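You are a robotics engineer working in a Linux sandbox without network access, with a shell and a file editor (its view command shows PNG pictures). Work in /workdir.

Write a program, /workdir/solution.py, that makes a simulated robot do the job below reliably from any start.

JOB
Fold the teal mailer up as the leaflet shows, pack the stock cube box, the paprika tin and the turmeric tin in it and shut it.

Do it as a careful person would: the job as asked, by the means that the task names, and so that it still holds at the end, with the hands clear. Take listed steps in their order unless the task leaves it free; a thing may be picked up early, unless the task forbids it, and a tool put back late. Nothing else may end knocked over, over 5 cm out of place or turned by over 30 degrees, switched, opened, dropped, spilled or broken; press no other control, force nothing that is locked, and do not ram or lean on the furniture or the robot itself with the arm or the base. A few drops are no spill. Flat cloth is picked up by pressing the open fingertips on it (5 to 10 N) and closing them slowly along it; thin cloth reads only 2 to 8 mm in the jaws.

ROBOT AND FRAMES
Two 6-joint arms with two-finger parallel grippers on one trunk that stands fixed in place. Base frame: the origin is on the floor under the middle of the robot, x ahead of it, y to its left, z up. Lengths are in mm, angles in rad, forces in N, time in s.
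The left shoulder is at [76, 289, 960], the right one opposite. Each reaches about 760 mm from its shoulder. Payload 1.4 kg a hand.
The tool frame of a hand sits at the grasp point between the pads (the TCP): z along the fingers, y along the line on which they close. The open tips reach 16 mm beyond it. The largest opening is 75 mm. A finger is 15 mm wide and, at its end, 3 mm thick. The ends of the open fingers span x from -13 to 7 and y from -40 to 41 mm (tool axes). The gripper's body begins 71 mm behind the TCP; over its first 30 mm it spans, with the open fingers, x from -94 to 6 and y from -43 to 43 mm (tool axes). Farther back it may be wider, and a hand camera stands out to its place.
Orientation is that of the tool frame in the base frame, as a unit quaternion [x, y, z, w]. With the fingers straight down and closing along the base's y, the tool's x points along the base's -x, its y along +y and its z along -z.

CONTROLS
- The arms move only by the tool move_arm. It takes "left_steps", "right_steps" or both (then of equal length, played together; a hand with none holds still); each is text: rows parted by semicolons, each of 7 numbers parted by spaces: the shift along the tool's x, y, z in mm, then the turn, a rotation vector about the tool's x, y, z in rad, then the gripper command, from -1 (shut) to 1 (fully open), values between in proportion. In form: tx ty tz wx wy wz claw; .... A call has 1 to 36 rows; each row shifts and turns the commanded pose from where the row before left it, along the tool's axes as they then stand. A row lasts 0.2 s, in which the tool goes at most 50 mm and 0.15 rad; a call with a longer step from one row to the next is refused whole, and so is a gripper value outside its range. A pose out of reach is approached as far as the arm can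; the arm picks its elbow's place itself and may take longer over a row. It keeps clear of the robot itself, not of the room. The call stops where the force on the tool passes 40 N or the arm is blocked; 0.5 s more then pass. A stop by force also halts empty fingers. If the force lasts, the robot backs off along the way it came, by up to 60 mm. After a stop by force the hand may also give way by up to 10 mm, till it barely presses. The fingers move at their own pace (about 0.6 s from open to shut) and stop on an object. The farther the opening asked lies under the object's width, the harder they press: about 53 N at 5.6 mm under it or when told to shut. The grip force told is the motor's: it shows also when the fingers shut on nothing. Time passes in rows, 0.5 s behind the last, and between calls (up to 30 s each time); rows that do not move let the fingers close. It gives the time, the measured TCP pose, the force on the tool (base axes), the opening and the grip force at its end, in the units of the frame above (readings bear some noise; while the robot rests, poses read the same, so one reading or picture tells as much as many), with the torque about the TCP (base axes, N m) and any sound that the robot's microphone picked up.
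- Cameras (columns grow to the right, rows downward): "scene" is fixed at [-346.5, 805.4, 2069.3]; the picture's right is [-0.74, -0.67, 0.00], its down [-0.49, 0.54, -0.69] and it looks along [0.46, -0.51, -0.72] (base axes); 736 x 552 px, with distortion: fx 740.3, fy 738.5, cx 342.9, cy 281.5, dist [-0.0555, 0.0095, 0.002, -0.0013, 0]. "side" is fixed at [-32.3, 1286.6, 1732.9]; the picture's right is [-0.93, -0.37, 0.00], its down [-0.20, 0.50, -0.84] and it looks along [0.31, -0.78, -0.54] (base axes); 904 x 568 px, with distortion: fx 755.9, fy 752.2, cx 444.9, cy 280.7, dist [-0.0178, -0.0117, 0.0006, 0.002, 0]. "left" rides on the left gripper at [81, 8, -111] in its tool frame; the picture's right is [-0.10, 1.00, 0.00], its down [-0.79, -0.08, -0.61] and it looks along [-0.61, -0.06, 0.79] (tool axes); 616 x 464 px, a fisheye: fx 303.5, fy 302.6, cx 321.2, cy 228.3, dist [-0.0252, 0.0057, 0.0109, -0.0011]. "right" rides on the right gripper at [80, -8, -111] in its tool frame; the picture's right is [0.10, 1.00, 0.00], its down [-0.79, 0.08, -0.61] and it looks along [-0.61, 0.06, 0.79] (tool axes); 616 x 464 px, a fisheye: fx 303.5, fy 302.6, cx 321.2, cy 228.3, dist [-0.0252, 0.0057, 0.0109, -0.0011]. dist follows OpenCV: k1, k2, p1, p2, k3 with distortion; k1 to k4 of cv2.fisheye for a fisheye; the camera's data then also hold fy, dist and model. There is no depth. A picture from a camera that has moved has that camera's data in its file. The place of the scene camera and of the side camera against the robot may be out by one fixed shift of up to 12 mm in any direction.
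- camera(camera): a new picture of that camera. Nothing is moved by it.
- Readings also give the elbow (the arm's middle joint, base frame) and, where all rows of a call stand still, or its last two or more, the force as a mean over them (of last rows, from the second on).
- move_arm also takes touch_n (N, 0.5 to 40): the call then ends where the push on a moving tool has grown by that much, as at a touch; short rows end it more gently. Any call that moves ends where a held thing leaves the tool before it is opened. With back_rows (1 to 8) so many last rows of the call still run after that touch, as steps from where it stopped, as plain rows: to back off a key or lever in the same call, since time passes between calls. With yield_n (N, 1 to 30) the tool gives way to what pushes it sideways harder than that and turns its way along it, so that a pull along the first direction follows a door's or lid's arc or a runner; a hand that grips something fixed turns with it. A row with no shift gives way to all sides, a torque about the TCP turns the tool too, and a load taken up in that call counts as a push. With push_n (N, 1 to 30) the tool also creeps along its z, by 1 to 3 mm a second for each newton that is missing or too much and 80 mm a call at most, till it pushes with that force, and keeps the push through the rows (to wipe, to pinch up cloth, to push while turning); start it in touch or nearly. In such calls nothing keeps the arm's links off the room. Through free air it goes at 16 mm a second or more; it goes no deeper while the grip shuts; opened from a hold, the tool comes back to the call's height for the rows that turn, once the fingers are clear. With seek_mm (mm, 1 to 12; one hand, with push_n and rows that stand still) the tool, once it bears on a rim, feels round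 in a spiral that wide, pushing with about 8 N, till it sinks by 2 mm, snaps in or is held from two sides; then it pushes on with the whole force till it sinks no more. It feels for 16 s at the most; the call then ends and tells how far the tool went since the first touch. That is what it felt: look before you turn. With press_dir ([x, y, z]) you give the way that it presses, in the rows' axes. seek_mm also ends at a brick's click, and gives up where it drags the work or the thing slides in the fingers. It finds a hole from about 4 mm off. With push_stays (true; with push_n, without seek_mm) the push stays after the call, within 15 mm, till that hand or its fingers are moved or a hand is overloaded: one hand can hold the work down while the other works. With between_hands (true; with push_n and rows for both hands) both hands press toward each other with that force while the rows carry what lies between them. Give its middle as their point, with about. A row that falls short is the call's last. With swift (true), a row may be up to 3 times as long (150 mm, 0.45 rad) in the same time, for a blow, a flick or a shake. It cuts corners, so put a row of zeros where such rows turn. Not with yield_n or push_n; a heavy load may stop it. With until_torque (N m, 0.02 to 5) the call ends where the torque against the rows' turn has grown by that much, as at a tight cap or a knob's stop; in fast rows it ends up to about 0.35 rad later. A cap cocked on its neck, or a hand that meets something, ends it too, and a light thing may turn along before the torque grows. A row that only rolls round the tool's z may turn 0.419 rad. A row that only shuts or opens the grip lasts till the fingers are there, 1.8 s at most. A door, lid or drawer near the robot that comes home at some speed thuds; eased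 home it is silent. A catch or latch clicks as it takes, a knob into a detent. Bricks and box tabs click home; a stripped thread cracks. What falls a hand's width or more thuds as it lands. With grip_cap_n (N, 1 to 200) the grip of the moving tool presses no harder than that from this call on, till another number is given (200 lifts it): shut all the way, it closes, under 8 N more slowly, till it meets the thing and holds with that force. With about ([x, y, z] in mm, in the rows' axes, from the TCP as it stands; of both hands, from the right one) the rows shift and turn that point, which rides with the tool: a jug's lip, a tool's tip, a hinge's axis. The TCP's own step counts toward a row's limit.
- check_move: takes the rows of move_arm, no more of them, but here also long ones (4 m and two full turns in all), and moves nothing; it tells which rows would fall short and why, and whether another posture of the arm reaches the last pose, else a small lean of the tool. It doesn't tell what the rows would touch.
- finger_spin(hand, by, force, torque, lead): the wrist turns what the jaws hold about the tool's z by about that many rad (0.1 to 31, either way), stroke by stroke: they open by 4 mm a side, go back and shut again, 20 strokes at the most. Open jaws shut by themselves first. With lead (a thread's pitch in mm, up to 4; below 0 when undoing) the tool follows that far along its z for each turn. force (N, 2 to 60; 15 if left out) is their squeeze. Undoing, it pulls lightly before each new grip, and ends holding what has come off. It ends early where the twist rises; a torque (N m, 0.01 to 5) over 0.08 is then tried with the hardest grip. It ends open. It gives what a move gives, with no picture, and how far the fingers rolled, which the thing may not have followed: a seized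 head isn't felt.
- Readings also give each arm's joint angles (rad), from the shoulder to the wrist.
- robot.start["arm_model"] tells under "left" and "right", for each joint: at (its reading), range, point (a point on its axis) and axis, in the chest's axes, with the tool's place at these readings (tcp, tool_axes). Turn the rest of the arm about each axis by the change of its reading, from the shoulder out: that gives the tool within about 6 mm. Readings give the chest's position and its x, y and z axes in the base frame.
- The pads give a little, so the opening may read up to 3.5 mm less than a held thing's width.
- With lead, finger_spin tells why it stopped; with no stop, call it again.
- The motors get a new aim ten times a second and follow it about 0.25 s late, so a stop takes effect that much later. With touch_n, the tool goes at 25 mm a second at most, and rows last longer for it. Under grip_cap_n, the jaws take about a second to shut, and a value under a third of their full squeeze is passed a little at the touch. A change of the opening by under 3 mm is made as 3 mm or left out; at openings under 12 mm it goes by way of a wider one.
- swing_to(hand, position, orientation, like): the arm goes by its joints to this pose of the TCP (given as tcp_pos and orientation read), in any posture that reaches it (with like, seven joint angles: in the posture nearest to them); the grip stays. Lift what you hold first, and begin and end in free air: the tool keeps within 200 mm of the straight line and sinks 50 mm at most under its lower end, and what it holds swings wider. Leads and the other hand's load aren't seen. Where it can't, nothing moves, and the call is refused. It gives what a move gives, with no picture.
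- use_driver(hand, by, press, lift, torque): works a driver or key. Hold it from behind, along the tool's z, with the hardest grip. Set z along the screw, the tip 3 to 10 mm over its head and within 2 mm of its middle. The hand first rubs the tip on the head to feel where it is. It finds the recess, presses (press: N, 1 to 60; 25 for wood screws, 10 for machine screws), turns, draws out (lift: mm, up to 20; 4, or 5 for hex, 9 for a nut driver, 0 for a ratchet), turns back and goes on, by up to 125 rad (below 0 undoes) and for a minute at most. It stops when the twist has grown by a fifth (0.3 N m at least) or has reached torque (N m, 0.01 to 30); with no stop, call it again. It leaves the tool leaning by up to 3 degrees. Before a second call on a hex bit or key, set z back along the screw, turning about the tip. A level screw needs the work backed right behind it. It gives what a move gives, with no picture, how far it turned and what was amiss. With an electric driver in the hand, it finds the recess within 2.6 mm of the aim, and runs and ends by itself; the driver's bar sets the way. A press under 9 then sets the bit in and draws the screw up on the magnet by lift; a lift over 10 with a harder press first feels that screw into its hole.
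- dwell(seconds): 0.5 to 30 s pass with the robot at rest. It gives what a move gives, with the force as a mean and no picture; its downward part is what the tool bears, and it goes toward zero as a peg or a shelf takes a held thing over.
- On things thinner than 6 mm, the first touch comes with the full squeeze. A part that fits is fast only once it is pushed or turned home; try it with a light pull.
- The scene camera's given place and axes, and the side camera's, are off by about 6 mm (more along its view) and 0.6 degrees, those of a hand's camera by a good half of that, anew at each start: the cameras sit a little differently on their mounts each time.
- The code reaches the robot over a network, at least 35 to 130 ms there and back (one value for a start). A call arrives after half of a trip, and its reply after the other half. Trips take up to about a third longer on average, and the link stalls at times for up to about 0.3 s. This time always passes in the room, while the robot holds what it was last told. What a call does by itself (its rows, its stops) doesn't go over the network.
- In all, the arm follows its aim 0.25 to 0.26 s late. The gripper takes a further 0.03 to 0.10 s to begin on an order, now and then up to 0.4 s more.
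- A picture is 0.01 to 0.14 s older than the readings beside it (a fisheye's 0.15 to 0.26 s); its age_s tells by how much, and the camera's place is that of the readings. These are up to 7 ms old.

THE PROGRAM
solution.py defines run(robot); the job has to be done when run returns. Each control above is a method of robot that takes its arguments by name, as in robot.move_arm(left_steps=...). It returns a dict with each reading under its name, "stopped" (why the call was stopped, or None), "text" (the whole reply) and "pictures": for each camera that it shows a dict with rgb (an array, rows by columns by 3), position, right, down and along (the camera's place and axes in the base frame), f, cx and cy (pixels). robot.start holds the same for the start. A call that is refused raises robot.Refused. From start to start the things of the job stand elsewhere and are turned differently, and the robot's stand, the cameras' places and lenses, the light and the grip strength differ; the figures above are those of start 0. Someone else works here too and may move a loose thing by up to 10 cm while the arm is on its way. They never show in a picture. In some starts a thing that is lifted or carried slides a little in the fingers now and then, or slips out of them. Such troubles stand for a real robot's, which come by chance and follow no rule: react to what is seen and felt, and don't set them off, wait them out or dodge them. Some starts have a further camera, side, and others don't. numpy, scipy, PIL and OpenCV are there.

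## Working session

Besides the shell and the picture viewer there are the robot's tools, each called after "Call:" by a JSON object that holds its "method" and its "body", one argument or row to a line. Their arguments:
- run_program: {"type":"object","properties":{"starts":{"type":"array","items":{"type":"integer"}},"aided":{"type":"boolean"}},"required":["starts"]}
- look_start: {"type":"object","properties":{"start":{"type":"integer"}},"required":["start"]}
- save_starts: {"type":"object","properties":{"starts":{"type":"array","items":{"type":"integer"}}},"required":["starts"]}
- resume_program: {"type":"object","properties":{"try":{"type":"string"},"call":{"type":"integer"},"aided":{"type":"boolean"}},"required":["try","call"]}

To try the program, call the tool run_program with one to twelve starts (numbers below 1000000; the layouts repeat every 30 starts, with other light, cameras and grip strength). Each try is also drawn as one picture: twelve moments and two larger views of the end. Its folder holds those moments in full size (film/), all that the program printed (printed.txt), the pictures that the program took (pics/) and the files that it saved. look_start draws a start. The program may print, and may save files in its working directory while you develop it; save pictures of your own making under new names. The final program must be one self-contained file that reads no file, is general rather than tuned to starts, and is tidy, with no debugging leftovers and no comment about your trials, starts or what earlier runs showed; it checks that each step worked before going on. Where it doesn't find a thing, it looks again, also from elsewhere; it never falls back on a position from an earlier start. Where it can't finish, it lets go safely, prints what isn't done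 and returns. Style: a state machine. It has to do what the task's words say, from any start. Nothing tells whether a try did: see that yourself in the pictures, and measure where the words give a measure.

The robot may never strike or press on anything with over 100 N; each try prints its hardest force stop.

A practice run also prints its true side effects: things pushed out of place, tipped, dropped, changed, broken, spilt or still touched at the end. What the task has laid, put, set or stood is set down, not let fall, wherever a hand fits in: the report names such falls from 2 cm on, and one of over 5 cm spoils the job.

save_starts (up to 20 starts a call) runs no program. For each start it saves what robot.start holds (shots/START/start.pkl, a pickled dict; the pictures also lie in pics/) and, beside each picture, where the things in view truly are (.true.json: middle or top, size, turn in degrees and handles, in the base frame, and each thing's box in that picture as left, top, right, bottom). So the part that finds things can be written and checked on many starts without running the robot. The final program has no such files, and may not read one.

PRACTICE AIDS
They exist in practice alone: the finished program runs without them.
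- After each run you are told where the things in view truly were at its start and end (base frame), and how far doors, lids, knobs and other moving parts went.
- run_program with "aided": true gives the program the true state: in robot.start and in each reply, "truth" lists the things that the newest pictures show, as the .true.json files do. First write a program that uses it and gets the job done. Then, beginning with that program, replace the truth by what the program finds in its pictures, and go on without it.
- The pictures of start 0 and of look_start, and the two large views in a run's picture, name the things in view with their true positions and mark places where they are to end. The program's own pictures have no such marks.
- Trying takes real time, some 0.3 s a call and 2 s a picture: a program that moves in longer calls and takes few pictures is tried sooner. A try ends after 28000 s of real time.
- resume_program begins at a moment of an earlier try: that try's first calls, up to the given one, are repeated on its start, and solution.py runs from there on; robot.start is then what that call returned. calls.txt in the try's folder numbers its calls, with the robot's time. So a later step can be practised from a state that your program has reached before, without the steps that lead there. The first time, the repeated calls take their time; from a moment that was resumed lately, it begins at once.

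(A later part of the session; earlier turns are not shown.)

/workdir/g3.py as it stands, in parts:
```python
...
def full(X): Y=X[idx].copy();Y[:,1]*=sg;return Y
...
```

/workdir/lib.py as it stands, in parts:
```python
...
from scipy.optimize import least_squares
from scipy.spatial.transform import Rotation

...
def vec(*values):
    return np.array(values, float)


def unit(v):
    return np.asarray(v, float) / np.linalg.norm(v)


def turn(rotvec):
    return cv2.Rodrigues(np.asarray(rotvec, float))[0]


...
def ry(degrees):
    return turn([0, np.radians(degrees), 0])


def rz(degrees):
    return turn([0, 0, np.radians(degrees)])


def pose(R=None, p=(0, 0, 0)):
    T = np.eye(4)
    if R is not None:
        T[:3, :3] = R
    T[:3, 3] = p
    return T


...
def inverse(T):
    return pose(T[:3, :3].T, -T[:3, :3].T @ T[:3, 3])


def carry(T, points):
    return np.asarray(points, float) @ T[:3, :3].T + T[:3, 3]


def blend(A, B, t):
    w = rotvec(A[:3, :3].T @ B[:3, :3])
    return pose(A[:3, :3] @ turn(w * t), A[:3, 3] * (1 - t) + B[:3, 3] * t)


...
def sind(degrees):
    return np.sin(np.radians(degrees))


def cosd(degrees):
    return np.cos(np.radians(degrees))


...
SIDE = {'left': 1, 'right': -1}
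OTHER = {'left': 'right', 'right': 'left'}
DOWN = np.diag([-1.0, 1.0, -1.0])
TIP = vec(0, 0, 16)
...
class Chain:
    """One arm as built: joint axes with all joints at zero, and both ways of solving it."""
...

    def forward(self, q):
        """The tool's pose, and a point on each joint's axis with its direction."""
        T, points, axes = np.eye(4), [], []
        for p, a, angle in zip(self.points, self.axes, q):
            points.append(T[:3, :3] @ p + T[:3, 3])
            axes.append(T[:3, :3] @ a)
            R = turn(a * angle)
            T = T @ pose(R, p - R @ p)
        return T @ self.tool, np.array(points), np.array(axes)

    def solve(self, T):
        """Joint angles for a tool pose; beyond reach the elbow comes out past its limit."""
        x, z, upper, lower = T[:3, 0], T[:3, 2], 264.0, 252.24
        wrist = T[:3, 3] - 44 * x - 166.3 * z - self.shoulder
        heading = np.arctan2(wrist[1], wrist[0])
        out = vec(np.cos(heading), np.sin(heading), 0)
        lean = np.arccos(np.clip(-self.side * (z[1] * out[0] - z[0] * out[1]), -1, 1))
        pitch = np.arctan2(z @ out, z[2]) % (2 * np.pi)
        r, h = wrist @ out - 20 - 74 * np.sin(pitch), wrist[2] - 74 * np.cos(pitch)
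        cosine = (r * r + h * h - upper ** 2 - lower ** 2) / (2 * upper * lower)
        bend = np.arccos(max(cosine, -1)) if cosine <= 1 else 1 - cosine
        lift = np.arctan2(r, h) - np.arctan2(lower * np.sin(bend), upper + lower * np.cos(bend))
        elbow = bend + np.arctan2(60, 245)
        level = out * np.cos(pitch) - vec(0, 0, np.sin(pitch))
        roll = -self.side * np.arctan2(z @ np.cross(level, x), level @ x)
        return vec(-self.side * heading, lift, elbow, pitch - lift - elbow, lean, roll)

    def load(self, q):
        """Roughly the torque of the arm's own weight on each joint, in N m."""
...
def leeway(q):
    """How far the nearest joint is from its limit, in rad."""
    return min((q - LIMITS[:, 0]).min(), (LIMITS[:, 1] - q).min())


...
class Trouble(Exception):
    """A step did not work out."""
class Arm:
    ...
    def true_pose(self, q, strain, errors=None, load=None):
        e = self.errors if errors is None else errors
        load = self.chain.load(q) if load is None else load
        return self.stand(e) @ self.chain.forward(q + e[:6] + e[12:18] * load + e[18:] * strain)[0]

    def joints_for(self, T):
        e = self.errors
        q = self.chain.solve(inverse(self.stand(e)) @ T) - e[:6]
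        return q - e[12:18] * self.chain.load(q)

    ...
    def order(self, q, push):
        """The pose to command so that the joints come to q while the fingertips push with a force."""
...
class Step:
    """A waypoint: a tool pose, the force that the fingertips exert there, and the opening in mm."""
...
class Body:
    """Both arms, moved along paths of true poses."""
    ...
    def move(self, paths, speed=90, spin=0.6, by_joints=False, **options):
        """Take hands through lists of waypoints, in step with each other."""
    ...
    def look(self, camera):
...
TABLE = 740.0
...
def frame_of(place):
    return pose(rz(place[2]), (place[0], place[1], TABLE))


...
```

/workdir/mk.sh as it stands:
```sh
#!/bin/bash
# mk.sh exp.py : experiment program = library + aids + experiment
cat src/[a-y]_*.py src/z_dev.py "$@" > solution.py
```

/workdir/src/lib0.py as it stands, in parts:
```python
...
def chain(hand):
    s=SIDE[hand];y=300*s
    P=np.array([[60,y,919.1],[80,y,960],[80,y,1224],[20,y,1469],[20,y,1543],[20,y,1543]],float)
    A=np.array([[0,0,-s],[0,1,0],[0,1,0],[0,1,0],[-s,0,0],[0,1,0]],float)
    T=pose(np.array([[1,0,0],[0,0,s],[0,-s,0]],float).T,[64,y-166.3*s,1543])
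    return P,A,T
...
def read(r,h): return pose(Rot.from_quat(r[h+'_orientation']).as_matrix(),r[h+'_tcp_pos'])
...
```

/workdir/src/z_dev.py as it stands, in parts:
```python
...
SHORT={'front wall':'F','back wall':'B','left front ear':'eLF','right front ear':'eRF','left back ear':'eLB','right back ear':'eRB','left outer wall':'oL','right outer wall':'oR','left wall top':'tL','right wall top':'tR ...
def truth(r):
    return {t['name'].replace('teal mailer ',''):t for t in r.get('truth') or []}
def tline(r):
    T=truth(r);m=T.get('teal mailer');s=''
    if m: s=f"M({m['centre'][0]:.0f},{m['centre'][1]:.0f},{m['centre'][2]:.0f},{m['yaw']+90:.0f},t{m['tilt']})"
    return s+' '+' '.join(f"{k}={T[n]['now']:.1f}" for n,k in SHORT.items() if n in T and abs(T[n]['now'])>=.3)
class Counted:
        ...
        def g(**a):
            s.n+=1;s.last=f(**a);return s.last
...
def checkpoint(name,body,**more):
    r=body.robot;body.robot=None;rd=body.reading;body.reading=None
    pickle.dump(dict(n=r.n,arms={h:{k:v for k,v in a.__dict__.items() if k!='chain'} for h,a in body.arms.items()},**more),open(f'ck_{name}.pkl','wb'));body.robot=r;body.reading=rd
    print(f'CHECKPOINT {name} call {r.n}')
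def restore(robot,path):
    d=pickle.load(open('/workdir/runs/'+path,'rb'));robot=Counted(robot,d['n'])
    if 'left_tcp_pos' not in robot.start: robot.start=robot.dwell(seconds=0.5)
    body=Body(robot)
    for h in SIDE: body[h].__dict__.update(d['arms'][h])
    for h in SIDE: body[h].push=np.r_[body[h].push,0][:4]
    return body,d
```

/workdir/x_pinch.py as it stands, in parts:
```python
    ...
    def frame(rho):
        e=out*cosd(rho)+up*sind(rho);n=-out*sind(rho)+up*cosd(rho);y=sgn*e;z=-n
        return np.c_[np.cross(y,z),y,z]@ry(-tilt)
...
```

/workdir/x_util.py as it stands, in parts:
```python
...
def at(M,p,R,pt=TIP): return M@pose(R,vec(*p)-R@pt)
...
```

View /tmp/top.png

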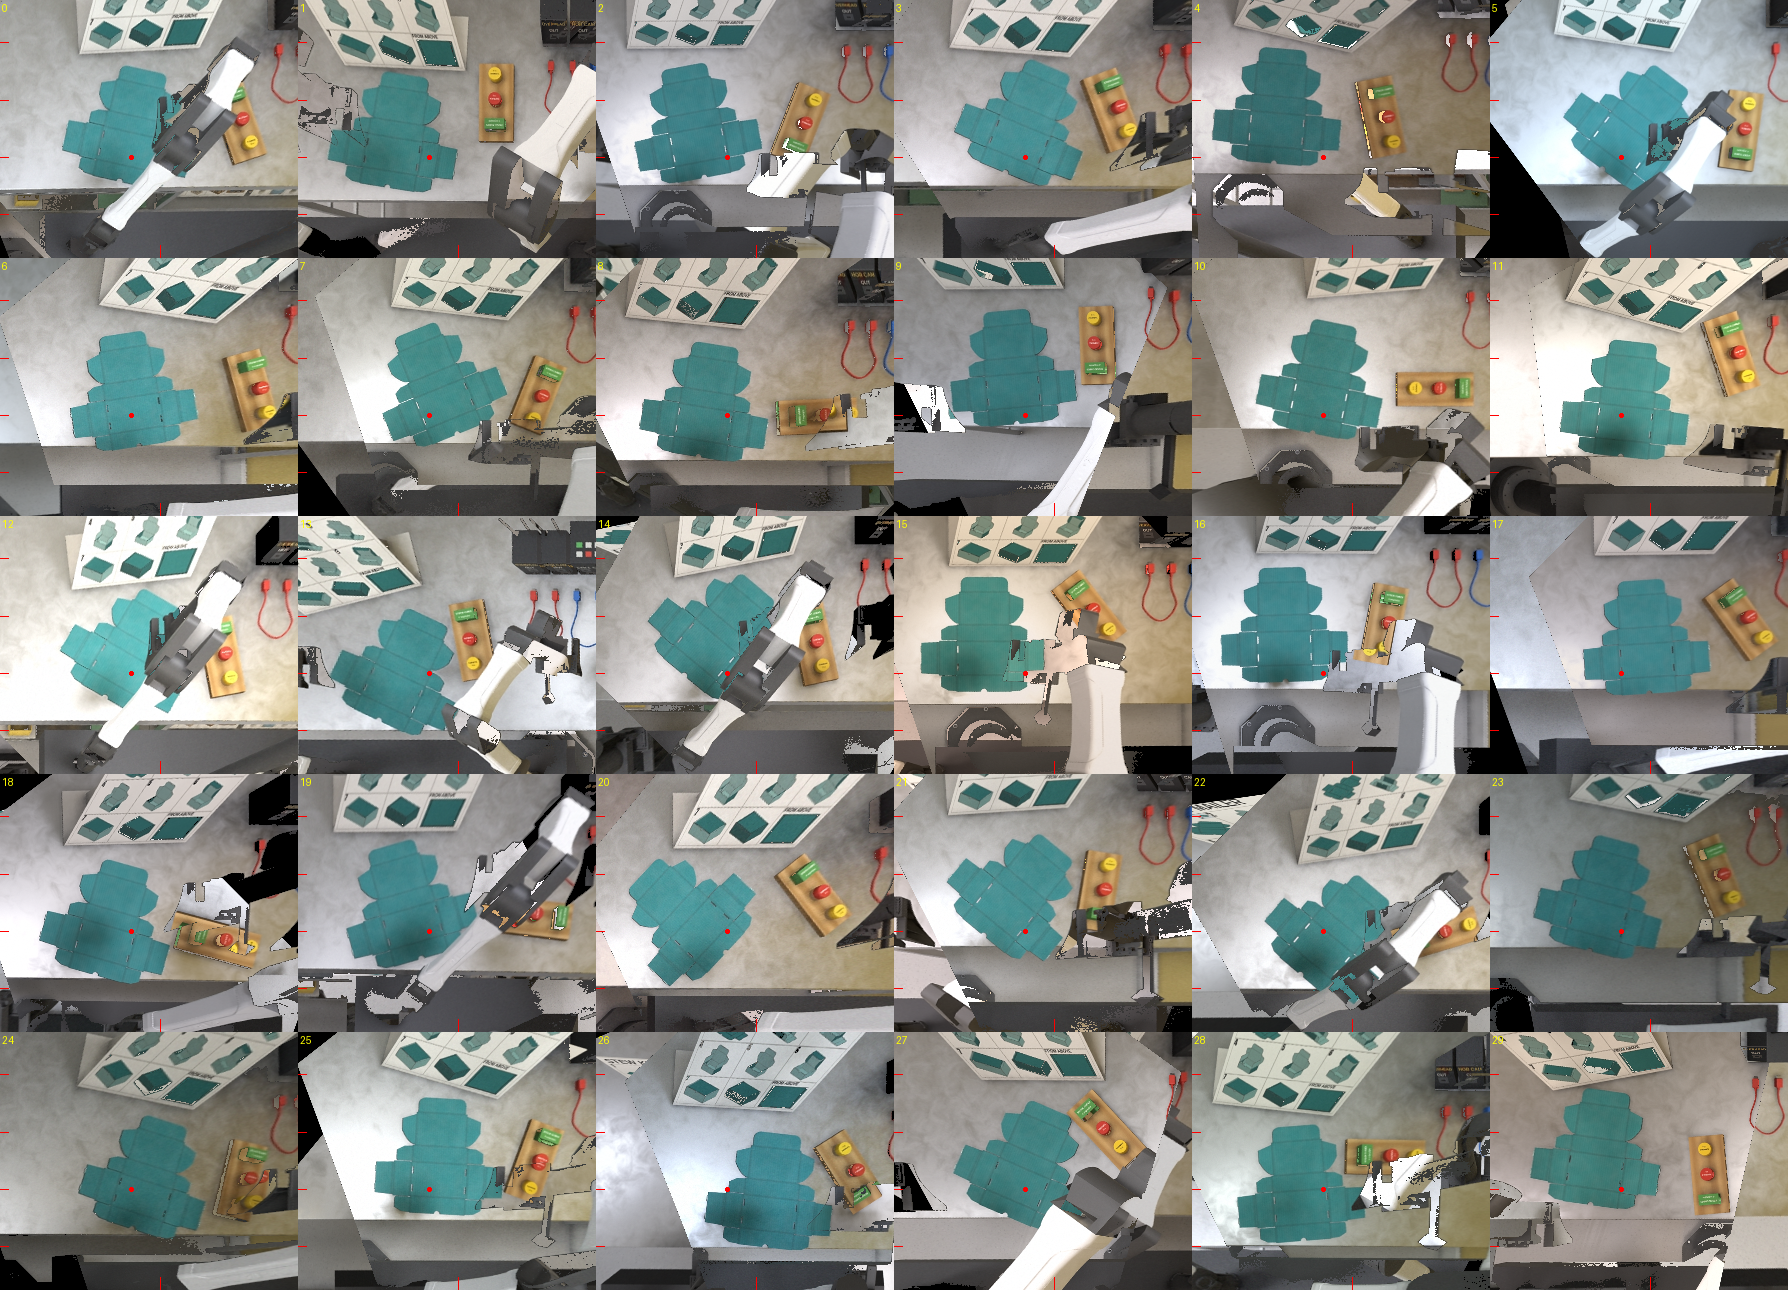

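```bash
cd /workdir; mkdir -p old; mv e[0-9]*.py t[0-9]*.py old/; mv src/cam.py src/fing.py src/fit0.py src/lib0.py old/
python3 - <<'E'
import re
s=open('src/a_geom.py').read()
s=s.replace("from scipy.spatial.transform import Rotation","from scipy.spatial import ConvexHull\nfrom scipy.spatial.transform import Rotation")
s=s.replace('''    def forward(self, q):
        """The tool's pose, and a point on each joint's axis with its direction."""
        T, points, axes = np.eye(4), [], []
        for p, a, angle in zip(self.points, self.axes, q):
            points.append(T[:3, :3] @ p + T[:3, 3])
            axes.append(T[:3, :3] @ a)
            R = turn(a * angle)
            T = T @ pose(R, p - R @ p)
        return T @ self.tool, np.array(points), np.array(axes)
''','''    def links(self, q):
        """How each link has moved from where it is with all joints at zero."""
        T, moved = np.eye(4), []
        for p, a, angle in zip(self.points, self.axes, q):
            R = turn(a * angle)
            T = T @ pose(R, p - R @ p)
            moved.append(T)
        return np.array(moved)

    def forward(self, q):
        """The tool's pose, and a point on each joint's axis with its direction."""
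        moved = self.links(q)
        R = moved[:, :3, :3]
        return (moved[5] @ self.tool, (R @ self.points[..., None])[..., 0] + moved[:, :3, 3],
                (R @ self.axes[..., None])[..., 0])
''')
s=s.replace("        roll = -self.side * np.arctan2(z @ np.cross(level, x), level @ x)","        roll = -self.side * np.arctan2(-T[:3, 1] @ level, level @ x)")
open('src/a_geom.py','w').write(s)
E
cat > src/e_model.py <<'E'


# ---------------------------------------------------------------- the mailer

def mirror(points):
    return [(u, -v) for u, v in points[::-1]]


def cut_panels():
    """Name: parent, hinge and outline of each panel in the flat blank (u to the lid, v to the left)."""
    panels = {}

    def add(name, parent, origin, heading, outline):
        panels[name] = (parent, pose(rz(heading), (*origin, 1.5)), np.array(outline, float))

    for name, parent, u, half in (
            ('floor', None, 0, [(-59, 98.2), (59, 98.2)]),
            ('front', 'floor', -59, [(-107, 0), (-110, 7), (-117, 10), (-117, 95), (-59, 95)]),
            ('back', 'floor', 59, [(59, 95), (117, 95)]),
            ('lid', 'back', 117, [(117, 88), (231.5, 88)]),
            ('flap', 'lid', 231.5, [(231.5, 83), (265, 83), (277, 77), (283, 63)])):
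        add(name, parent, (u, 0), 180 * (u < 0), half + mirror(half))
    ear = [(64, 95), (64, 148), (66, 150), (99, 150), (112, 127), (114.5, 95)]
    for name, parent, v, outline in (
            ('front ear', 'front', 95, [(-u, v) for u, v in ear[::-1]]),
            ('back ear', 'back', 95, ear),
            ('outer', 'floor', 98.2, [(-60, 98.2), (-60, 156.3), (60, 156.3), (60, 98.2)]),
            ('top', 'outer', 156.3, [(-57, 156.3), (-56, 163.2), (56, 163.2), (57, 156.3)]),
            ('inner', 'top', 163.2, [(-56, 163.2), (-53, 219), (53, 219), (56, 163.2)]),
            ('wing', 'lid', 87, [(121, 87), (125, 101), (135, 114), (150, 126), (167, 136), (207, 136), (224, 87)])):
        for hand, s in SIDE.items():
            add(f'{hand} {name}', parent if parent in panels else f'{hand} {parent}', (0, s * v), 90 * s,
                outline if s > 0 else mirror(outline))
    return panels


PANELS = cut_panels()


def rim(outline, spacing):
    """Points round an outline, with the direction of the edge at each."""
    points, along = [], []
    for a, b in zip(outline, np.roll(outline, -1, 0)):
        count = int(np.ceil(np.linalg.norm(b - a) / spacing))
        points += list(a + np.arange(count)[:, None] / count * (b - a))
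        along += [unit(b - a)] * count
    return np.array(points), np.array(along)


def cover(outline, height):
    """Points on an outline and spread over its inside."""
    low, high = outline.min(0), outline.max(0)
    grid = [(u, v) for u in np.arange(low[0] + 9, high[0], 13) for v in np.arange(low[1] + 9, high[1], 13)
            if cv2.pointPolygonTest(outline.astype(np.float32), (float(u), float(v)), True) > 4]
    points = np.vstack([rim(outline, 6)[0], np.reshape(grid, (-1, 2))])
    return np.c_[points, np.full(len(points), height)]


COVERS = {name: cover(panel[2], 1.5) for name, panel in PANELS.items()}


class Mailer:
    """Where the mailer is (x, y, yaw in degrees) and how far each panel is folded."""

    def __init__(self, place, angles=None):
        self.place = vec(*place)
        self.angles = dict(angles or dict.fromkeys(PANELS, 0.0))
        self.frame = frame_of(self.place)
        self.folds, self.points = {None: self.frame}, None

    def bent(self, changes):
        return Mailer(self.place, {**self.angles, **changes})

    def fold(self, name):
        """The pose that takes a panel from the flat blank to where it is in the room."""
        if name not in self.folds:
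            parent, hinge, _ = PANELS[name]
            self.folds[name] = self.fold(parent) @ hinge @ pose(ry(-self.angles[name])) @ inverse(hinge)
        return self.folds[name]

    def spot(self, name, u, v, w=0.0):
        """A point of a panel: w is 0 on its outer face and 3 on its inner face."""
        return carry(self.fold(name), (u, v, w))

    def inward(self, name):
        return self.fold(name)[:3, 2]

    def way(self, u, v, w):
        return self.frame[:3, :3] @ vec(u, v, w)

    def cloud(self):
        if self.points is None:
            self.points = np.vstack([carry(self.fold(name), COVERS[name]) for name in PANELS])
        return self.points
E
cat > src/f_room.py <<'E'


# ---------------------------------------------------------------- keeping clear

def block(xs, ys, zs):
    return [(x, y, z) for x in xs for y in ys for z in zs]


def faces(corners):
    return np.unique(ConvexHull(corners).equations.round(4), axis=0)


FINGERTIP = np.array(block((-5, 6), (0, 3), (16,)), float)
FINGER = np.vstack([FINGERTIP, block((-33, 6), (0, 10), (-21,)), block((-75, 6), (0, 26), (-62, -71))])
PALM = np.array(block((-94, 6), (0, 43), (-56, -101)), float)
CAMERA = np.array(block((74, 102), (0, 20), (-95, -138)) + block((0,), (0, 8), (-117, -130)), float)
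SOLIDS = [faces(FINGER), faces(PALM * (1, 2, 1) - (0, 43, 0)), faces(np.vstack([CAMERA, CAMERA * (1, -1, 1)]))]
FINGER_BALLS = np.array([(4, 1, 18, 5), (5, 10, -21, 5), (-33, 10, -17, 5), (-4, 27, -62, 5),
                         (-62, 17, -47, 6), (-93, 18, -58, 5)], float)
HAND_BALLS = np.array([(x, s * y, z, r) for s in (-1, 1) for x, y, z, r in
                       ((1, 38, -80, 4), (-93, 32, -79, 7), (-40, 42, -89, 6), (-22, 12, -86, 26), (-66, 12, -86, 26))]
                      + [(90, 0, -126, 18), (86, 0, -102, 9), (48, 0, -123, 9), (17, 0, -124, 8),
                         (-45, 0, -122, 32), (-45, 0, -157, 32)], float)
WRIST_BALLS = np.array([(17, 7, 1538, 41), (-46, 1, 1541, 36), (13, 0, 1482, 47)], float)
FOREARM_BALLS = np.array([(15, -6, 1467, 44), (31, -3, 1422, 28), (28, 0, 1390, 30), (28, 0, 1360, 31),
                          (33, -10, 1310, 34), (38, -30, 1266, 40)], float)
RADII = np.concatenate([b[:, 3] for b in (FINGER_BALLS, FINGER_BALLS, HAND_BALLS, WRIST_BALLS, FOREARM_BALLS)])
TRUNK_FRONT, TRUNK_LOW, TRUNK_HIGH = 161.0, 789.0, 867.0


def balls(chain, q, width):
    """Centres of the balls that stand for an arm and its hand."""
    moved, s = chain.links(q), chain.side
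    finger = FINGER_BALLS[:, :3] + (0, width / 2, 0)
    return np.vstack([carry(moved[5] @ chain.tool, np.vstack([finger, finger * (1, -1, 1), HAND_BALLS[:, :3]])),
                      carry(moved[3], (WRIST_BALLS[:, :3] + (0, 300, 0)) * (1, s, 1)),
                      carry(moved[2], (FOREARM_BALLS[:, :3] + (0, 300, 0)) * (1, s, 1))])


def gap_between(a, b):
    return (np.sqrt(((a[:, None] - b[None]) ** 2).sum(2)) - RADII[:, None] - RADII[None]).min()


def gap_to_points(T, width, points, ease):
    """The hand's distance from points; near the fingertips, which are meant to touch, it counts as more."""
    P = (points - T[:3, 3]) @ T[:3, :3]
    P = P[(np.abs(P[:, 1]) < 85) & (np.abs(P[:, 0]) < 125) & (P[:, 2] < 40) & (P[:, 2] > -165)]
    if not len(P):
        return 25.0
    Q = np.c_[P[:, 0], np.abs(P[:, 1]) - width / 2, P[:, 2]]
    gaps = [(X @ F[:, :3].T + F[:, 3]).max(1) for X, F in zip((Q, P, P), SOLIDS)]
    gaps[0] += np.maximum(0, ease * (1 - np.linalg.norm(Q - TIP, axis=1) / 40))
    return min(g.min() for g in gaps)


def gap_to_table(T, width):
    corners = np.vstack([FINGER[4:] + (0, width / 2, 0), PALM, CAMERA])
    return (corners[:, [0, 2]] @ T[2, [0, 2]] - np.abs(corners[:, 1] * T[2, 1])).min() + T[2, 3] - TABLE


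class Room:
    """What the arms have to keep clear of."""

    def __init__(self, body):
        self.body = body
        self.far = 900.0
        self.things = np.zeros((0, 3))

    def gaps(self, hand, T, width, mailer, ease=12.0, q=None):
        """Margins in mm (joint limits, trunk, leaflet, table, mailer, goods), and the arm's balls."""
        arm = self.body[hand]
        q = arm.chain.solve(T) - arm.errors[:6] if q is None else q
        centres = balls(arm.chain, q, width)
        x, z = centres[:, 0], centres[:, 2]
        trunk = np.hypot(np.maximum(x - TRUNK_FRONT, 0), np.maximum(z - TRUNK_HIGH, 0))
        trunk += np.minimum(np.maximum(x - TRUNK_FRONT, z - TRUNK_HIGH), 0)
        cloud = mailer.cloud()
        tall = cloud[::3][cloud[::3, 2] > TABLE + 45]
        card = gap_to_points(T, width, cloud, ease) - 1.5
        if len(tall):
            card = min(card, (np.sqrt(((centres[-11:, None] - tall) ** 2).sum(2)).min(1) - RADII[-11:]).min())
        return vec(120 * leeway(q), (trunk - RADII).min() - 4, (self.far + 0.4 * (z - TABLE) - x - RADII).min() + 5,
                   gap_to_table(T, width), card, gap_to_points(T, width, self.things, 4.0)), centres

    def standing(self, hand):
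        arm = self.body[hand]
        return balls(arm.chain, arm.aim, arm.width)

    def margins(self, moments):
        """Margins of moments, each a mailer and the steps that one hand or both are at."""
        out, idle = [], {}
        for mailer, steps in moments:
            centres = {}
            for hand in SIDE:
                if hand in steps:
                    gaps, centres[hand] = self.gaps(hand, steps[hand].T, steps[hand].width, mailer)
                    out += list(gaps)
                else:
                    centres[hand] = idle[hand] = idle[hand] if hand in idle else self.standing(hand)
            out.append(gap_between(*centres.values()) - 6)
        return np.array(out)

    def best(self, build, free, tries=350):
        """Choose free values, given as (usual, spread), so that the moments built from them keep clear."""
        usual, spread = np.array(list(free.values()), float).T
        rng = np.random.default_rng(0)

        def cost(x):
            margins = self.margins(build(dict(zip(free, usual + spread * x))))
            tight = np.maximum(0, 14 - margins) / 7
            return (tight ** 2).sum() / 4 + tight.max() ** 3 + 0.25 * (x ** 2).sum() + (x ** 4).sum() / 4, margins.min()
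        x, size = np.zeros(len(free)), 0.4
        least, margin = cost(x)
        for _ in range(tries):
            trial = x + size * rng.normal(size=len(x)) * (rng.random(len(x)) < 0.5)
            value, gap = cost(trial)
            if value < least:
                x, least, margin, size = trial, value, gap, min(0.7, size * 1.4)
            else:
                size = max(0.06, size * 0.96)
        return dict(zip(free, usual + spread * x)), margin

    def route(self, hand, goal, width, mailer):
        """Poses by which a hand gets to a goal, moving by its joints."""
        arm, other = self.body[hand], self.standing(OTHER[hand])
        start, rng = arm.meant, np.random.default_rng(0)
        widths = {round(width), round(arm.width)}

        def margin(q):
            T = arm.true_pose(q, np.zeros(6))
            found = [self.gaps(hand, T, w, mailer, 0.0, q) for w in widths]
            return min(min(gaps[1:].min(), gaps[0] + 12, gap_between(centres, other) - 6) for gaps, centres in found)
        first, last = arm.aim, arm.joints_for(goal)
        need = min(14.0, margin(first) - 2, margin(last) - 2)
        for attempt in range(150):
            size = min(attempt * 12, 200)
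            shifts = np.abs(rng.normal(size=(2, 3))) * size * (-0.25, 0.4 * SIDE[hand], 0.8)
            shifts[:, 0] += rng.normal(size=2) * 0.3 * size
            vias = [[], [pose(p=shifts[0]) @ blend(start, goal, 0.5)],
                    [pose(p=shifts[0]) @ start, pose(p=shifts[1]) @ goal]][min(attempt, 1 + attempt % 2)]
            joints = [first] + [arm.joints_for(T) for T in vias] + [last]
            if all(margin(a + (b - a) * t) >= need for a, b in zip(joints, joints[1:])
                   for t in np.linspace(0, 1, 2 + int(np.abs(b - a).max() / 0.06))[1:]):
                return vias + [goal]
        raise Trouble(f'no clear way for the {hand} hand')
E
cat src/[a-y]_*.py > lib.py; python3 - <<'E'
from lib import *
import time,pickle
st=pickle.load(open('shots/11/start.pkl','rb'))
class R: start=st
b=Body(R);room=Room(b);m=Mailer((380,95,0))
c=Chain(1);q=vec(.3,.5,1.5,.7,1.2,.4);print(c.solve(c.forward(q)[0]));c=Chain(-1);print(c.solve(c.forward(q)[0]))
T=pose(DOWN,(380,95,760));t=time.time()
for i in range(200): g=room.gaps('left',T,0,m)
print(g[0],(time.time()-t)/200,len(m.cloud()));t=time.time()
for i in range(200): m.bent({'front':30}).cloud()
print((time.time()-t)/200)
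E
```

```text
[0.3        0.49999986 1.50000018 0.69999996 1.2        0.4       ]
[0.3        0.49999986 1.50000018 0.69999996 1.2        0.4       ]
[ 96.98474882 108.39169564 458.20003295  41.          11.89813794
  25.        ] 0.0002797102928161621 1609
0.00029265761375427243/workdir/lib.py:16: RuntimeWarning: invalid value encountered in divide
  return np.asarray(v, float) / np.linalg.norm(v)
```

```bash
cd /workdir; sed -i 's/\[(-107, 0), (-110, 7)/[(-107, 3), (-110, 7)/' src/e_model.py
cat > src/g_hands.py <<'E'


# ---------------------------------------------------------------- working with the hands

UP = vec(0, 0, 1)


def attitude(mailer, heading, back, left):
    """A hand that points down, is turned by a heading and then leans to the mailer's back and left."""
    return mailer.frame[:3, :3] @ turn(np.radians([-left, back, 0])) @ rz(heading) @ DOWN


def between(A, B, t):
    return blend(pose(A), pose(B), float(np.clip(t, 0, 1)))[:3, :3]


def touching(R, point, towards, width=0.0, finger=0):
    """The pose in which the shut tips, or the tip of one finger (+1 or -1), bear on a point from a direction."""
    corners = FINGERTIP + (0, width / 2, 0)
    corners = (corners * (1, finger, 1) if finger else np.vstack([corners, corners * (1, -1, 1)])) @ R.T
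    middle = corners.mean(0)
    return pose(R, point - middle - towards * ((corners - middle) @ towards).max())


def shifted(T, by):
    return pose(p=by) @ T


def drawn_back(T, mm):
    return T @ pose(p=(0, 0, -mm))


class Hands:
    """Planned moves of the two hands round the mailer."""

    def __init__(self, body):
        self.body, self.room, self.mailer = body, Room(body), None

    def travel(self, hand, goal, width):
        arm = self.body[hand]
        vias = self.room.route(hand, goal, width, self.mailer)
        if not self.body.move({hand: [Step(T, width=width) for T in vias]}, speed=200, spin=0.7, by_joints=True):
            raise Trouble(f'the {hand} hand met something on its way')

    def rest(self, hand):
        s, (x, y, _) = SIDE[hand], self.mailer.place
        place = vec(290, s * max(s * y + 250, 200), 930)
        self.travel(hand, pose(rz(-45 * s) @ ry(-5) @ DOWN, place), 0.0)

    def holding(self, p, u, v, newton, name='floor'):
        """Steps that bring the shut tips down on the floor: above it, just over it, and pressing."""
        m = self.mailer
        R = attitude(m, p['hold heading'], p['hold back'], p['hold left'])
        T = touching(R, m.spot(name, u, v, 3.0), -UP)
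        return [Step(shifted(drawn_back(T, 30), 40 * UP), width=0.0), Step(shifted(T, 4 * UP), width=0.0),
                Step(T, -newton * UP, width=0.0)]

    def fold(self, hand, build, free, hold, speed=45):
        """One hand holds the floor down while the other goes in, dwells at the last step of that, and comes out."""
        other = OTHER[hand]

        def moments(p):
            down, inward, outward = build(p)
            path = inward + outward
            return [(path[0][0], {hand: path[0][1], other: down[0]})] + [
                (m, {hand: step, other: down[2]}) for m, step in path[1:]] + [(path[-1][0], {hand: path[-1][1], other: down[0]})]
        p, margin = self.room.best(moments, free)
        self.plan = p, margin, moments(p)
        if self.body.robot is None:
            return
        print('plan', {k: round(v) for k, v in p.items()}, round(margin, 1))
        down, inward, outward = build(p)
        self.travel(other, down[0].T, 0.0)
        self.travel(hand, inward[0][1].T, inward[0][1].width)
        self.body.move({other: down[1:]}, speed=70)
        self.play(hand, [step for _, step in inward[1:]], speed)
        self.body.robot.dwell(seconds=hold)
        self.note('held')
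        self.play(hand, [step for _, step in outward], 70)
        self.body.move({other: down[1::-1]}, speed=70)
        self.mailer = outward[-1][0]

    def play(self, hand, steps, speed):
        self.body.move({hand: steps}, speed=speed)

    def note(self, tag):
        pass
E
cat > src/h_folds.py <<'E'


# ---------------------------------------------------------------- the folds

def springs_to(angle):
    """Where a crease comes to rest after it has been held at an angle."""
    return max(0.0, 0.62 * angle - 4)


def holder(hand, heading, back, out, spread=(35, 15, 15)):
    s = SIDE[hand]
    return dict(zip(('hold heading', 'hold back', 'hold left'), zip((s * heading, back, s * out), spread)))


class Folds(Hands):

    def pinch_up(self, hand, name, at, length, behind, hinge_of=None, top=23, squeeze=10, press=22):
        """Kink a flat panel up: one fingertip pins the card behind its crease, the other pad lifts its edge."""
        m = self.mailer
        hinge = m.frame @ PANELS[hinge_of or name][1]
        out = hinge[:3, 0]
        crease = hinge[:3, 3] + hinge[:3, 1] * (hinge[:3, 1] @ (m.spot('floor', *at) - hinge[:3, 3]))
        pin = crease - behind * out + 1.5 * UP
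        wide = min(75.0, length + behind + 7)

        def build(p):
            def placed(roll, width):
                edge = out * cosd(roll) + UP * sind(roll)
                y, z = p['way'] * edge, out * sind(roll) - UP * cosd(roll)
                R = np.c_[np.cross(y, z), y, z] @ ry(-p['tilt'])
                corner = vec(6 if p['tilt'] > 0 else -5, -p['way'] * (width / 2 + 3 * (roll > 0)), 16)
                return pose(R, pin - 3 * out * (roll > 0) - R @ corner)

            def lifted(angle, force):
                dx = length * cosd(angle) + 1.5 * sind(angle) + behind
                dy = length * sind(angle) - 1.5 * cosd(angle) - 1.5
                width = np.hypot(dx, dy)
                return Step(placed(np.degrees(np.arctan2(dy, dx)), width), -force * UP, width, -p['way'] * width / 2)
            slant = -np.degrees(4 / wide)
            seat = placed(slant, wide)
            lift = [lifted(a, press) for a in np.linspace(4, top, 5)]
            return ([Step(shifted(seat, mm * UP), width=wide) for mm in (45, 4)] + [Step(seat, -8 * UP, wide)],
                    Step(placed(slant, length + behind), -press * UP, length + behind, -p['way'] * wide * 0.35), lift,
                    [lifted(0.5 * top, 8)])
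        plans = []
        for way in (-1, 1):
            def moments(p):
                down, _, lift, _ = build({**p, 'way': way})
                return [(m, {hand: down[0]}), (m, {hand: down[2]}), (m.bent({name: top}), {hand: lift[-1]})]
            p, margin = self.room.best(moments, {'tilt': (0, 20)}, 40)
            plans.append((min(margin, 7) - abs(p['tilt']) / 20, way, p))
        margin, way, p = max(plans)
        self.plan = p, margin, []
        if self.body.robot is None:
            return
        print('pinch', name, way, p, margin)
        down, shut, lift, lower = build({**p, 'way': way})
        self.travel(hand, down[0].T, wide)
        self.body.move({hand: down[1:]}, speed=50)
        for step in [shut] + lift + lower:
            step.width = length + behind - 9
        self.body.move({hand: [shut] * 6 + lift}, spin=0.4, grip_cap_n=squeeze)
        self.note('lifted')
        self.body.robot.dwell(seconds=2.5)
        self.note('held')
        free = Step(lower[0].T, -8 * UP, wide, lower[0].push[3])
        self.body.move({hand: lower + [free] * 3 + [Step(shifted(free.T, 45 * UP))]}, spin=0.4, grip_cap_n=200)
        self.mailer = m.bent({name: 7.0})

    def raise_front(self, top=147):
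        m, start = self.mailer, self.mailer.angles['front']

        def build(p):
            first = attitude(m, p['heading'], p['back'], p['left'])
            last = attitude(m, p['heading'], p['end back'], p['end left'])
            v, inward = p['v'], []
            edge = m.spot('front', -117, v)
            foot = touching(first, edge + m.way(np.tan(np.radians(-p['back'] - 10)) * (edge[2] - TABLE), 0, 0), m.way(1, 0, 0))
            foot[2, 3] = touching(first, edge * (1, 1, 0) + TABLE * UP, -UP)[2, 3] + 0.5
            for by in ((-14, 0, 45), (-10, 0, 8), (-8, 0, 0)):
                inward.append((m, Step(shifted(foot, m.way(*by)), width=0.0)))
            for angle in (start, start + 10, 32):
                bent = m.bent({'front': angle})
                push = 6 * m.way(cosd(angle), 0, -sind(angle))
                inward.append((bent, Step(shifted(foot, bent.spot('front', -117, v) - edge), push, 0.0)))
            states = [m.bent({'front': a}) for a in np.linspace(60, top, 6)]
            for k, bent in enumerate(states):
                T = touching(between(first, last, k / 4), bent.spot('front', -59 - 46, v), bent.inward('front'))
                inward.append((bent, Step(T, width=0.0)))
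            rest = m.bent({'front': springs_to(top)})
            away = shifted(inward[-5][1].T, m.way(-6, 0, 4))
            outward = inward[-2:-5:-1] + [(rest, Step(away, width=0.0)), (rest, Step(shifted(away, m.way(-5, 10, 55)), width=0.0))]
            return self.holding(p, p['hold u'], p['hold v'], 18), inward, outward
        free = {'heading': (-90, 10), 'back': (-24, 8), 'left': (15, 15), 'end back': (-10, 15), 'end left': (25, 15),
                'v': (55, 15), 'hold u': (25, 10), 'hold v': (-45, 20), **holder('right', -70, 0, 35)}
        self.fold('left', build, free, 8)
E
cat >> src/z_dev.py <<'E'
TN={'front':'front wall','back':'back wall','lid':'lid','flap':'tuck flap'}
for h_ in SIDE: TN.update({f'{h_} front ear':f'{h_} front ear',f'{h_} back ear':f'{h_} back ear',f'{h_} outer':f'{h_} outer wall',f'{h_} top':f'{h_} wall top',f'{h_} inner':f'{h_} inner wall',f'{h_} wing':f'{h_} lid wing'})
def true_mailer(r,m):
    T=truth(r);A=dict(m.angles)
    for n,t in TN.items():
        if t in T: A[n]=T[t]['now']
    if 'teal mailer' not in T: return Mailer(m.place,A)
    c=T['teal mailer'];pl=vec(*c['centre'][:2],(c['yaw']+180)%180-90);z=Mailer((0,0,0),A);P=[(0,0)];Q=[c['centre'][:2]]
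    for n,t in TN.items():
        if t in T and n not in('lid','flap') and 'wing' not in n and all(TN[q] in T for q in TN if q in (PANELS[n][0],)):
            o=PANELS[n][1][:3,3].copy()
            if 'ear' in n: o[0]=np.sign(o[0])*89
            P.append(carry(z.fold(n),o)[:2]);Q.append(T[t]['pivot'][:2])
    P,Q=np.array(P),np.array(Q)
    x=least_squares(lambda x:np.r_[(P@rz(x[2])[:2,:2].T+x[:2]-Q).ravel(),x[2]-pl[2]],pl,loss='soft_l1').x
    return Mailer(x,A)
def mline(m): return f'({m.place[0]:.1f},{m.place[1]:.1f},{m.place[2]:.1f}) '+' '.join(f"{SHORT[TN[n]]}={a:.0f}" for n,a in m.angles.items() if abs(a)>.5)
def draw(moments,out,body=None):
    from PIL import Image,ImageDraw
    views=[np.array([[0,-1,0],[-1,0,0],[0,0,1.]]),np.array([[0,-1,0],[0,0,-1],[-1,0,0.]]),np.array([[-1,0,0],[0,0,-1],[0,1,0.]])]
    S=.62;W,H=400,290;im=Image.new('RGB',(W*3,H*len(moments)),'white');d=ImageDraw.Draw(im)
    for i,(m,steps) in enumerate(moments):
        for j,V in enumerate(views):
            c=m.frame[:3,3]+(0,0,130 if j else 0);f=lambda P:((np.asarray(P)-c)@V.T)*S+(W*j+W/2,H*i+H/2+(30 if j else 0),0);polys=[]
            for n,(_,_,o) in PANELS.items(): polys.append((f(carry(m.fold(n),np.c_[o,o[:,0]*0+1.5])),(90,200,190)))
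            for h,s in steps.items():
                col=(255,150,150) if h=='left' else (150,150,255);F=FINGER+(0,s.width/2,0)
                for X in(F,F*(1,-1,1),np.vstack([PALM,PALM*(1,-1,1)]),np.vstack([CAMERA,CAMERA*(1,-1,1)])):
                    P=f(carry(s.T,X));polys.append((P[ConvexHull(P[:,:2],qhull_options='QJ').vertices],col))
                ch=Chain(SIDE[h]);B=f(balls(ch,ch.solve(s.T),s.width))
                for p,r in zip(B[-11:],RADII[-11:]*S): d.ellipse([p[0]-r,p[1]-r,p[0]+r,p[1]+r],outline=col)
            for P,col in sorted(polys,key=lambda t:t[0][:,2].mean()): d.polygon([tuple(p[:2]) for p in P],fill=col,outline='black')
    im.save(out)
def explain(room,moments):
    N='joint trunk easel table card goods'.split()
    for i,(m,steps) in enumerate(moments):
        g=room.margins([(m,steps)]);names=[f'{h[0]}:{n}' for h in SIDE if h in steps for n in N]+['arms']
        s=' '.join(f'{n}={v:.0f}' for n,v in zip(names,g) if v<8)
        if s: print('  ',i,s)
E
cat > x_dev.py <<'E'
class Dev(Folds):
    slow=False
    def note(s,tag):
        print('  ',tag,tline(s.body.robot.last),s.body.reading['stopped'] or '',*s.body.sounds);s.body.sounds.clear()
    def play(s,hand,steps,speed):
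        if not s.slow: s.body.move({hand:steps},speed=speed);return s.note('moved')
        for k,st in enumerate(steps):
            s.body.move({hand:[st]},speed=speed);a=s.body[hand];I=inverse(s.mailer.frame)
            s.note(f"{k} tip{carry(I@a.now,TIP)} off{I[:3,:3]@(carry(a.now,TIP)-carry(st.T,TIP))} w{a.width:.0f}")
    def sync(s,cams=('scene','side')):
        for c in cams:
            s.body.look(c);s.mailer=true_mailer(s.body.robot.last,s.mailer)
        print('STATE',mline(s.mailer))
    def save(s,name): checkpoint(name,s.body,place=s.mailer.place,angles=s.mailer.angles)
def resume(robot,path):
    b,d=restore(robot,path);j=Dev(b);j.mailer=Mailer(d['place'],d.get('angles'));j.room.far=700;return j
E
cat > off.py <<'E'
exec(open('lib.py').read());exec(open('src/z_dev.py').read());exec(open('x_dev.py').read())
import time
st=pickle.load(open('shots/11/start.pkl','rb'))
class R_: start=st
def offline(place,angles={},far=None):
    b=Body(R_);b.robot=None;j=Dev(b);j.mailer=Mailer(place).bent(angles);j.room.far=far or place[0]+300
    for h in SIDE: b[h].aim=b[h].chain.solve(pose(DOWN,(270,450*SIDE[h],950)));b[h].width=0
    return j
def show(j,idx=None,out='/tmp/plan.png'):
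    p,margin,M=j.plan;print({k:round(v) for k,v in p.items()},round(margin,1));explain(j.room,M)
    if idx: draw([M[i] for i in idx],out)
E
cat src/[a-y]_*.py > lib.py; cat > /tmp/o1.py <<'E'
exec(open('off.py').read())
for pl in((380,95,0),(380,280,0),(470,250,0),(370,0,0)):
    j=offline(pl,{'front':8});t=time.time();j.raise_front();print(pl,time.time()-t);show(j,[3,7,11] if pl[1]==95 else None)
E
python3 /tmp/o1.py
```

```text
(380, 95, 0) 5.301721096038818
{'heading': -88, 'back': -16, 'left': 10, 'end back': -16, 'end left': 27, 'v': 53, 'hold u': 29, 'hold v': -51, 'hold heading': 71, 'hold back': 4, 'hold left': -29} 4.5
   3 l:card=7
   4 l:card=8
   5 l:card=8
   6 l:card=5
   7 l:card=5
(380, 280, 0) 5.329198598861694
{'heading': -90, 'back': -16, 'left': 11, 'end back': -16, 'end left': 20, 'v': 57, 'hold u': 23, 'hold v': -55, 'hold heading': 52, 'hold back': -2, 'hold left': -39} 4.6
   3 l:card=7
   4 l:card=7
   5 l:card=8
   6 l:card=5
   7 l:card=5
   8 l:card=8
   14 l:card=8
(470, 250, 0) 5.334677219390869
{'heading': -90, 'back': -31, 'left': 17, 'end back': -14, 'end left': 26, 'v': 44, 'hold u': 22, 'hold v': -65, 'hold heading': 36, 'hold back': -9, 'hold left': -45} 4.9
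   3 l:card=7
   4 l:card=7
   5 l:card=7
   6 l:card=5
   7 l:card=7
(370, 0, 0) 5.247664213180542
{'heading': -86, 'back': -14, 'left': 11, 'end back': -19, 'end left': 21, 'v': 54, 'hold u': 23, 'hold v': -55, 'hold heading': 55, 'hold back': -3, 'hold left': -28} 5.0
   0 l:trunk=8
   1 l:trunk=6
   2 l:trunk=8
   3 l:card=7
   4 l:card=7
   5 l:card=8
   6 l:card=5
   7 l:card=5
   8 l:card=8
   14 l:card=8
```

View /tmp/plan.png

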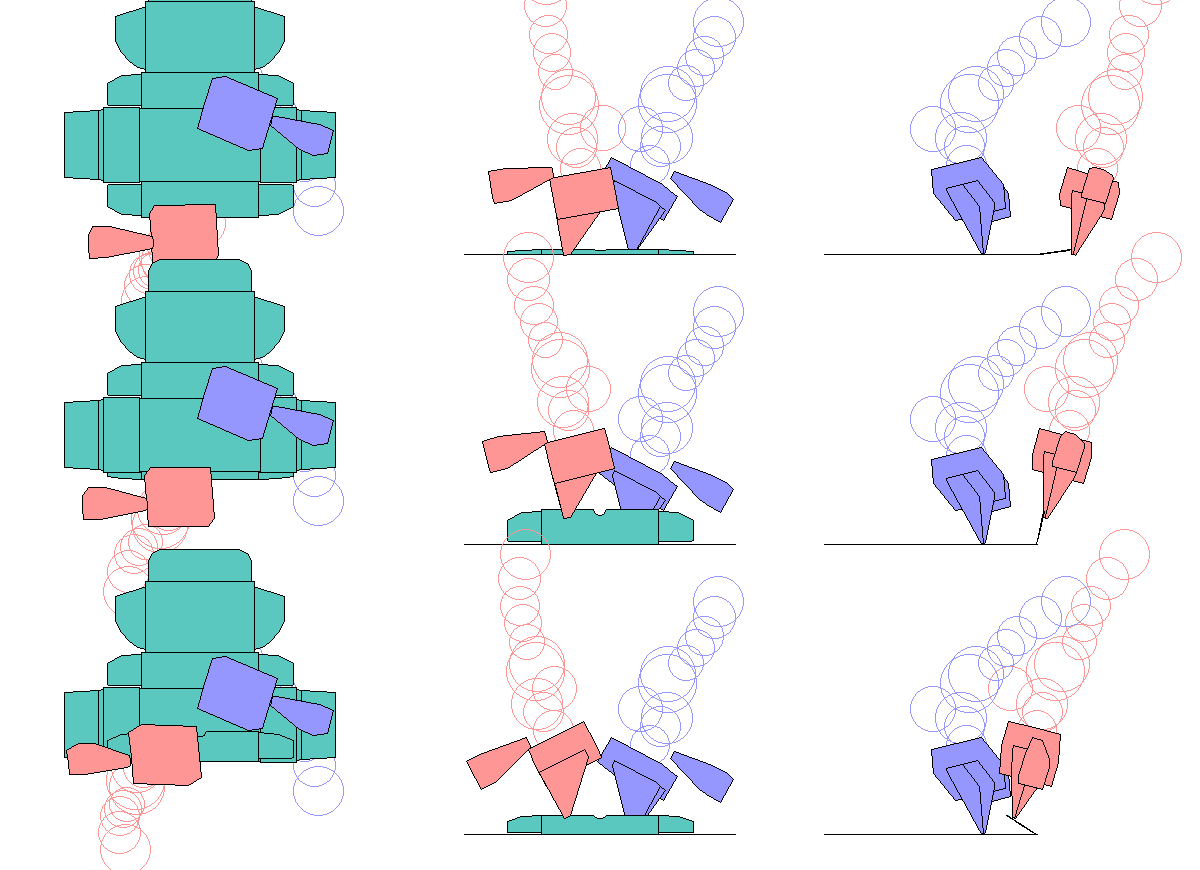

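```bash
cd /workdir; sed -i 's/ease \* (1 - np.linalg.norm(Q - TIP, axis=1) \/ 40)/ease * (1 - np.linalg.norm(Q - TIP, axis=1) \/ 32)/; s/mailer, ease=12.0, q=None/mailer, ease=20.0, q=None/' src/f_room.py
cat > e.py <<'E'
def run(robot):
    j=resume(robot,'018_start11/ck_drag.pkl');j.sync()
    j.pinch_up('left','front',(-59,55),57,8);j.sync(['side'])
    j.slow=True;j.raise_front();j.sync(['side']);j.rest('left');j.rest('right');j.sync();j.save('front')
E
./mk.sh x_dev.py e.py
```

```text
(no output)
```

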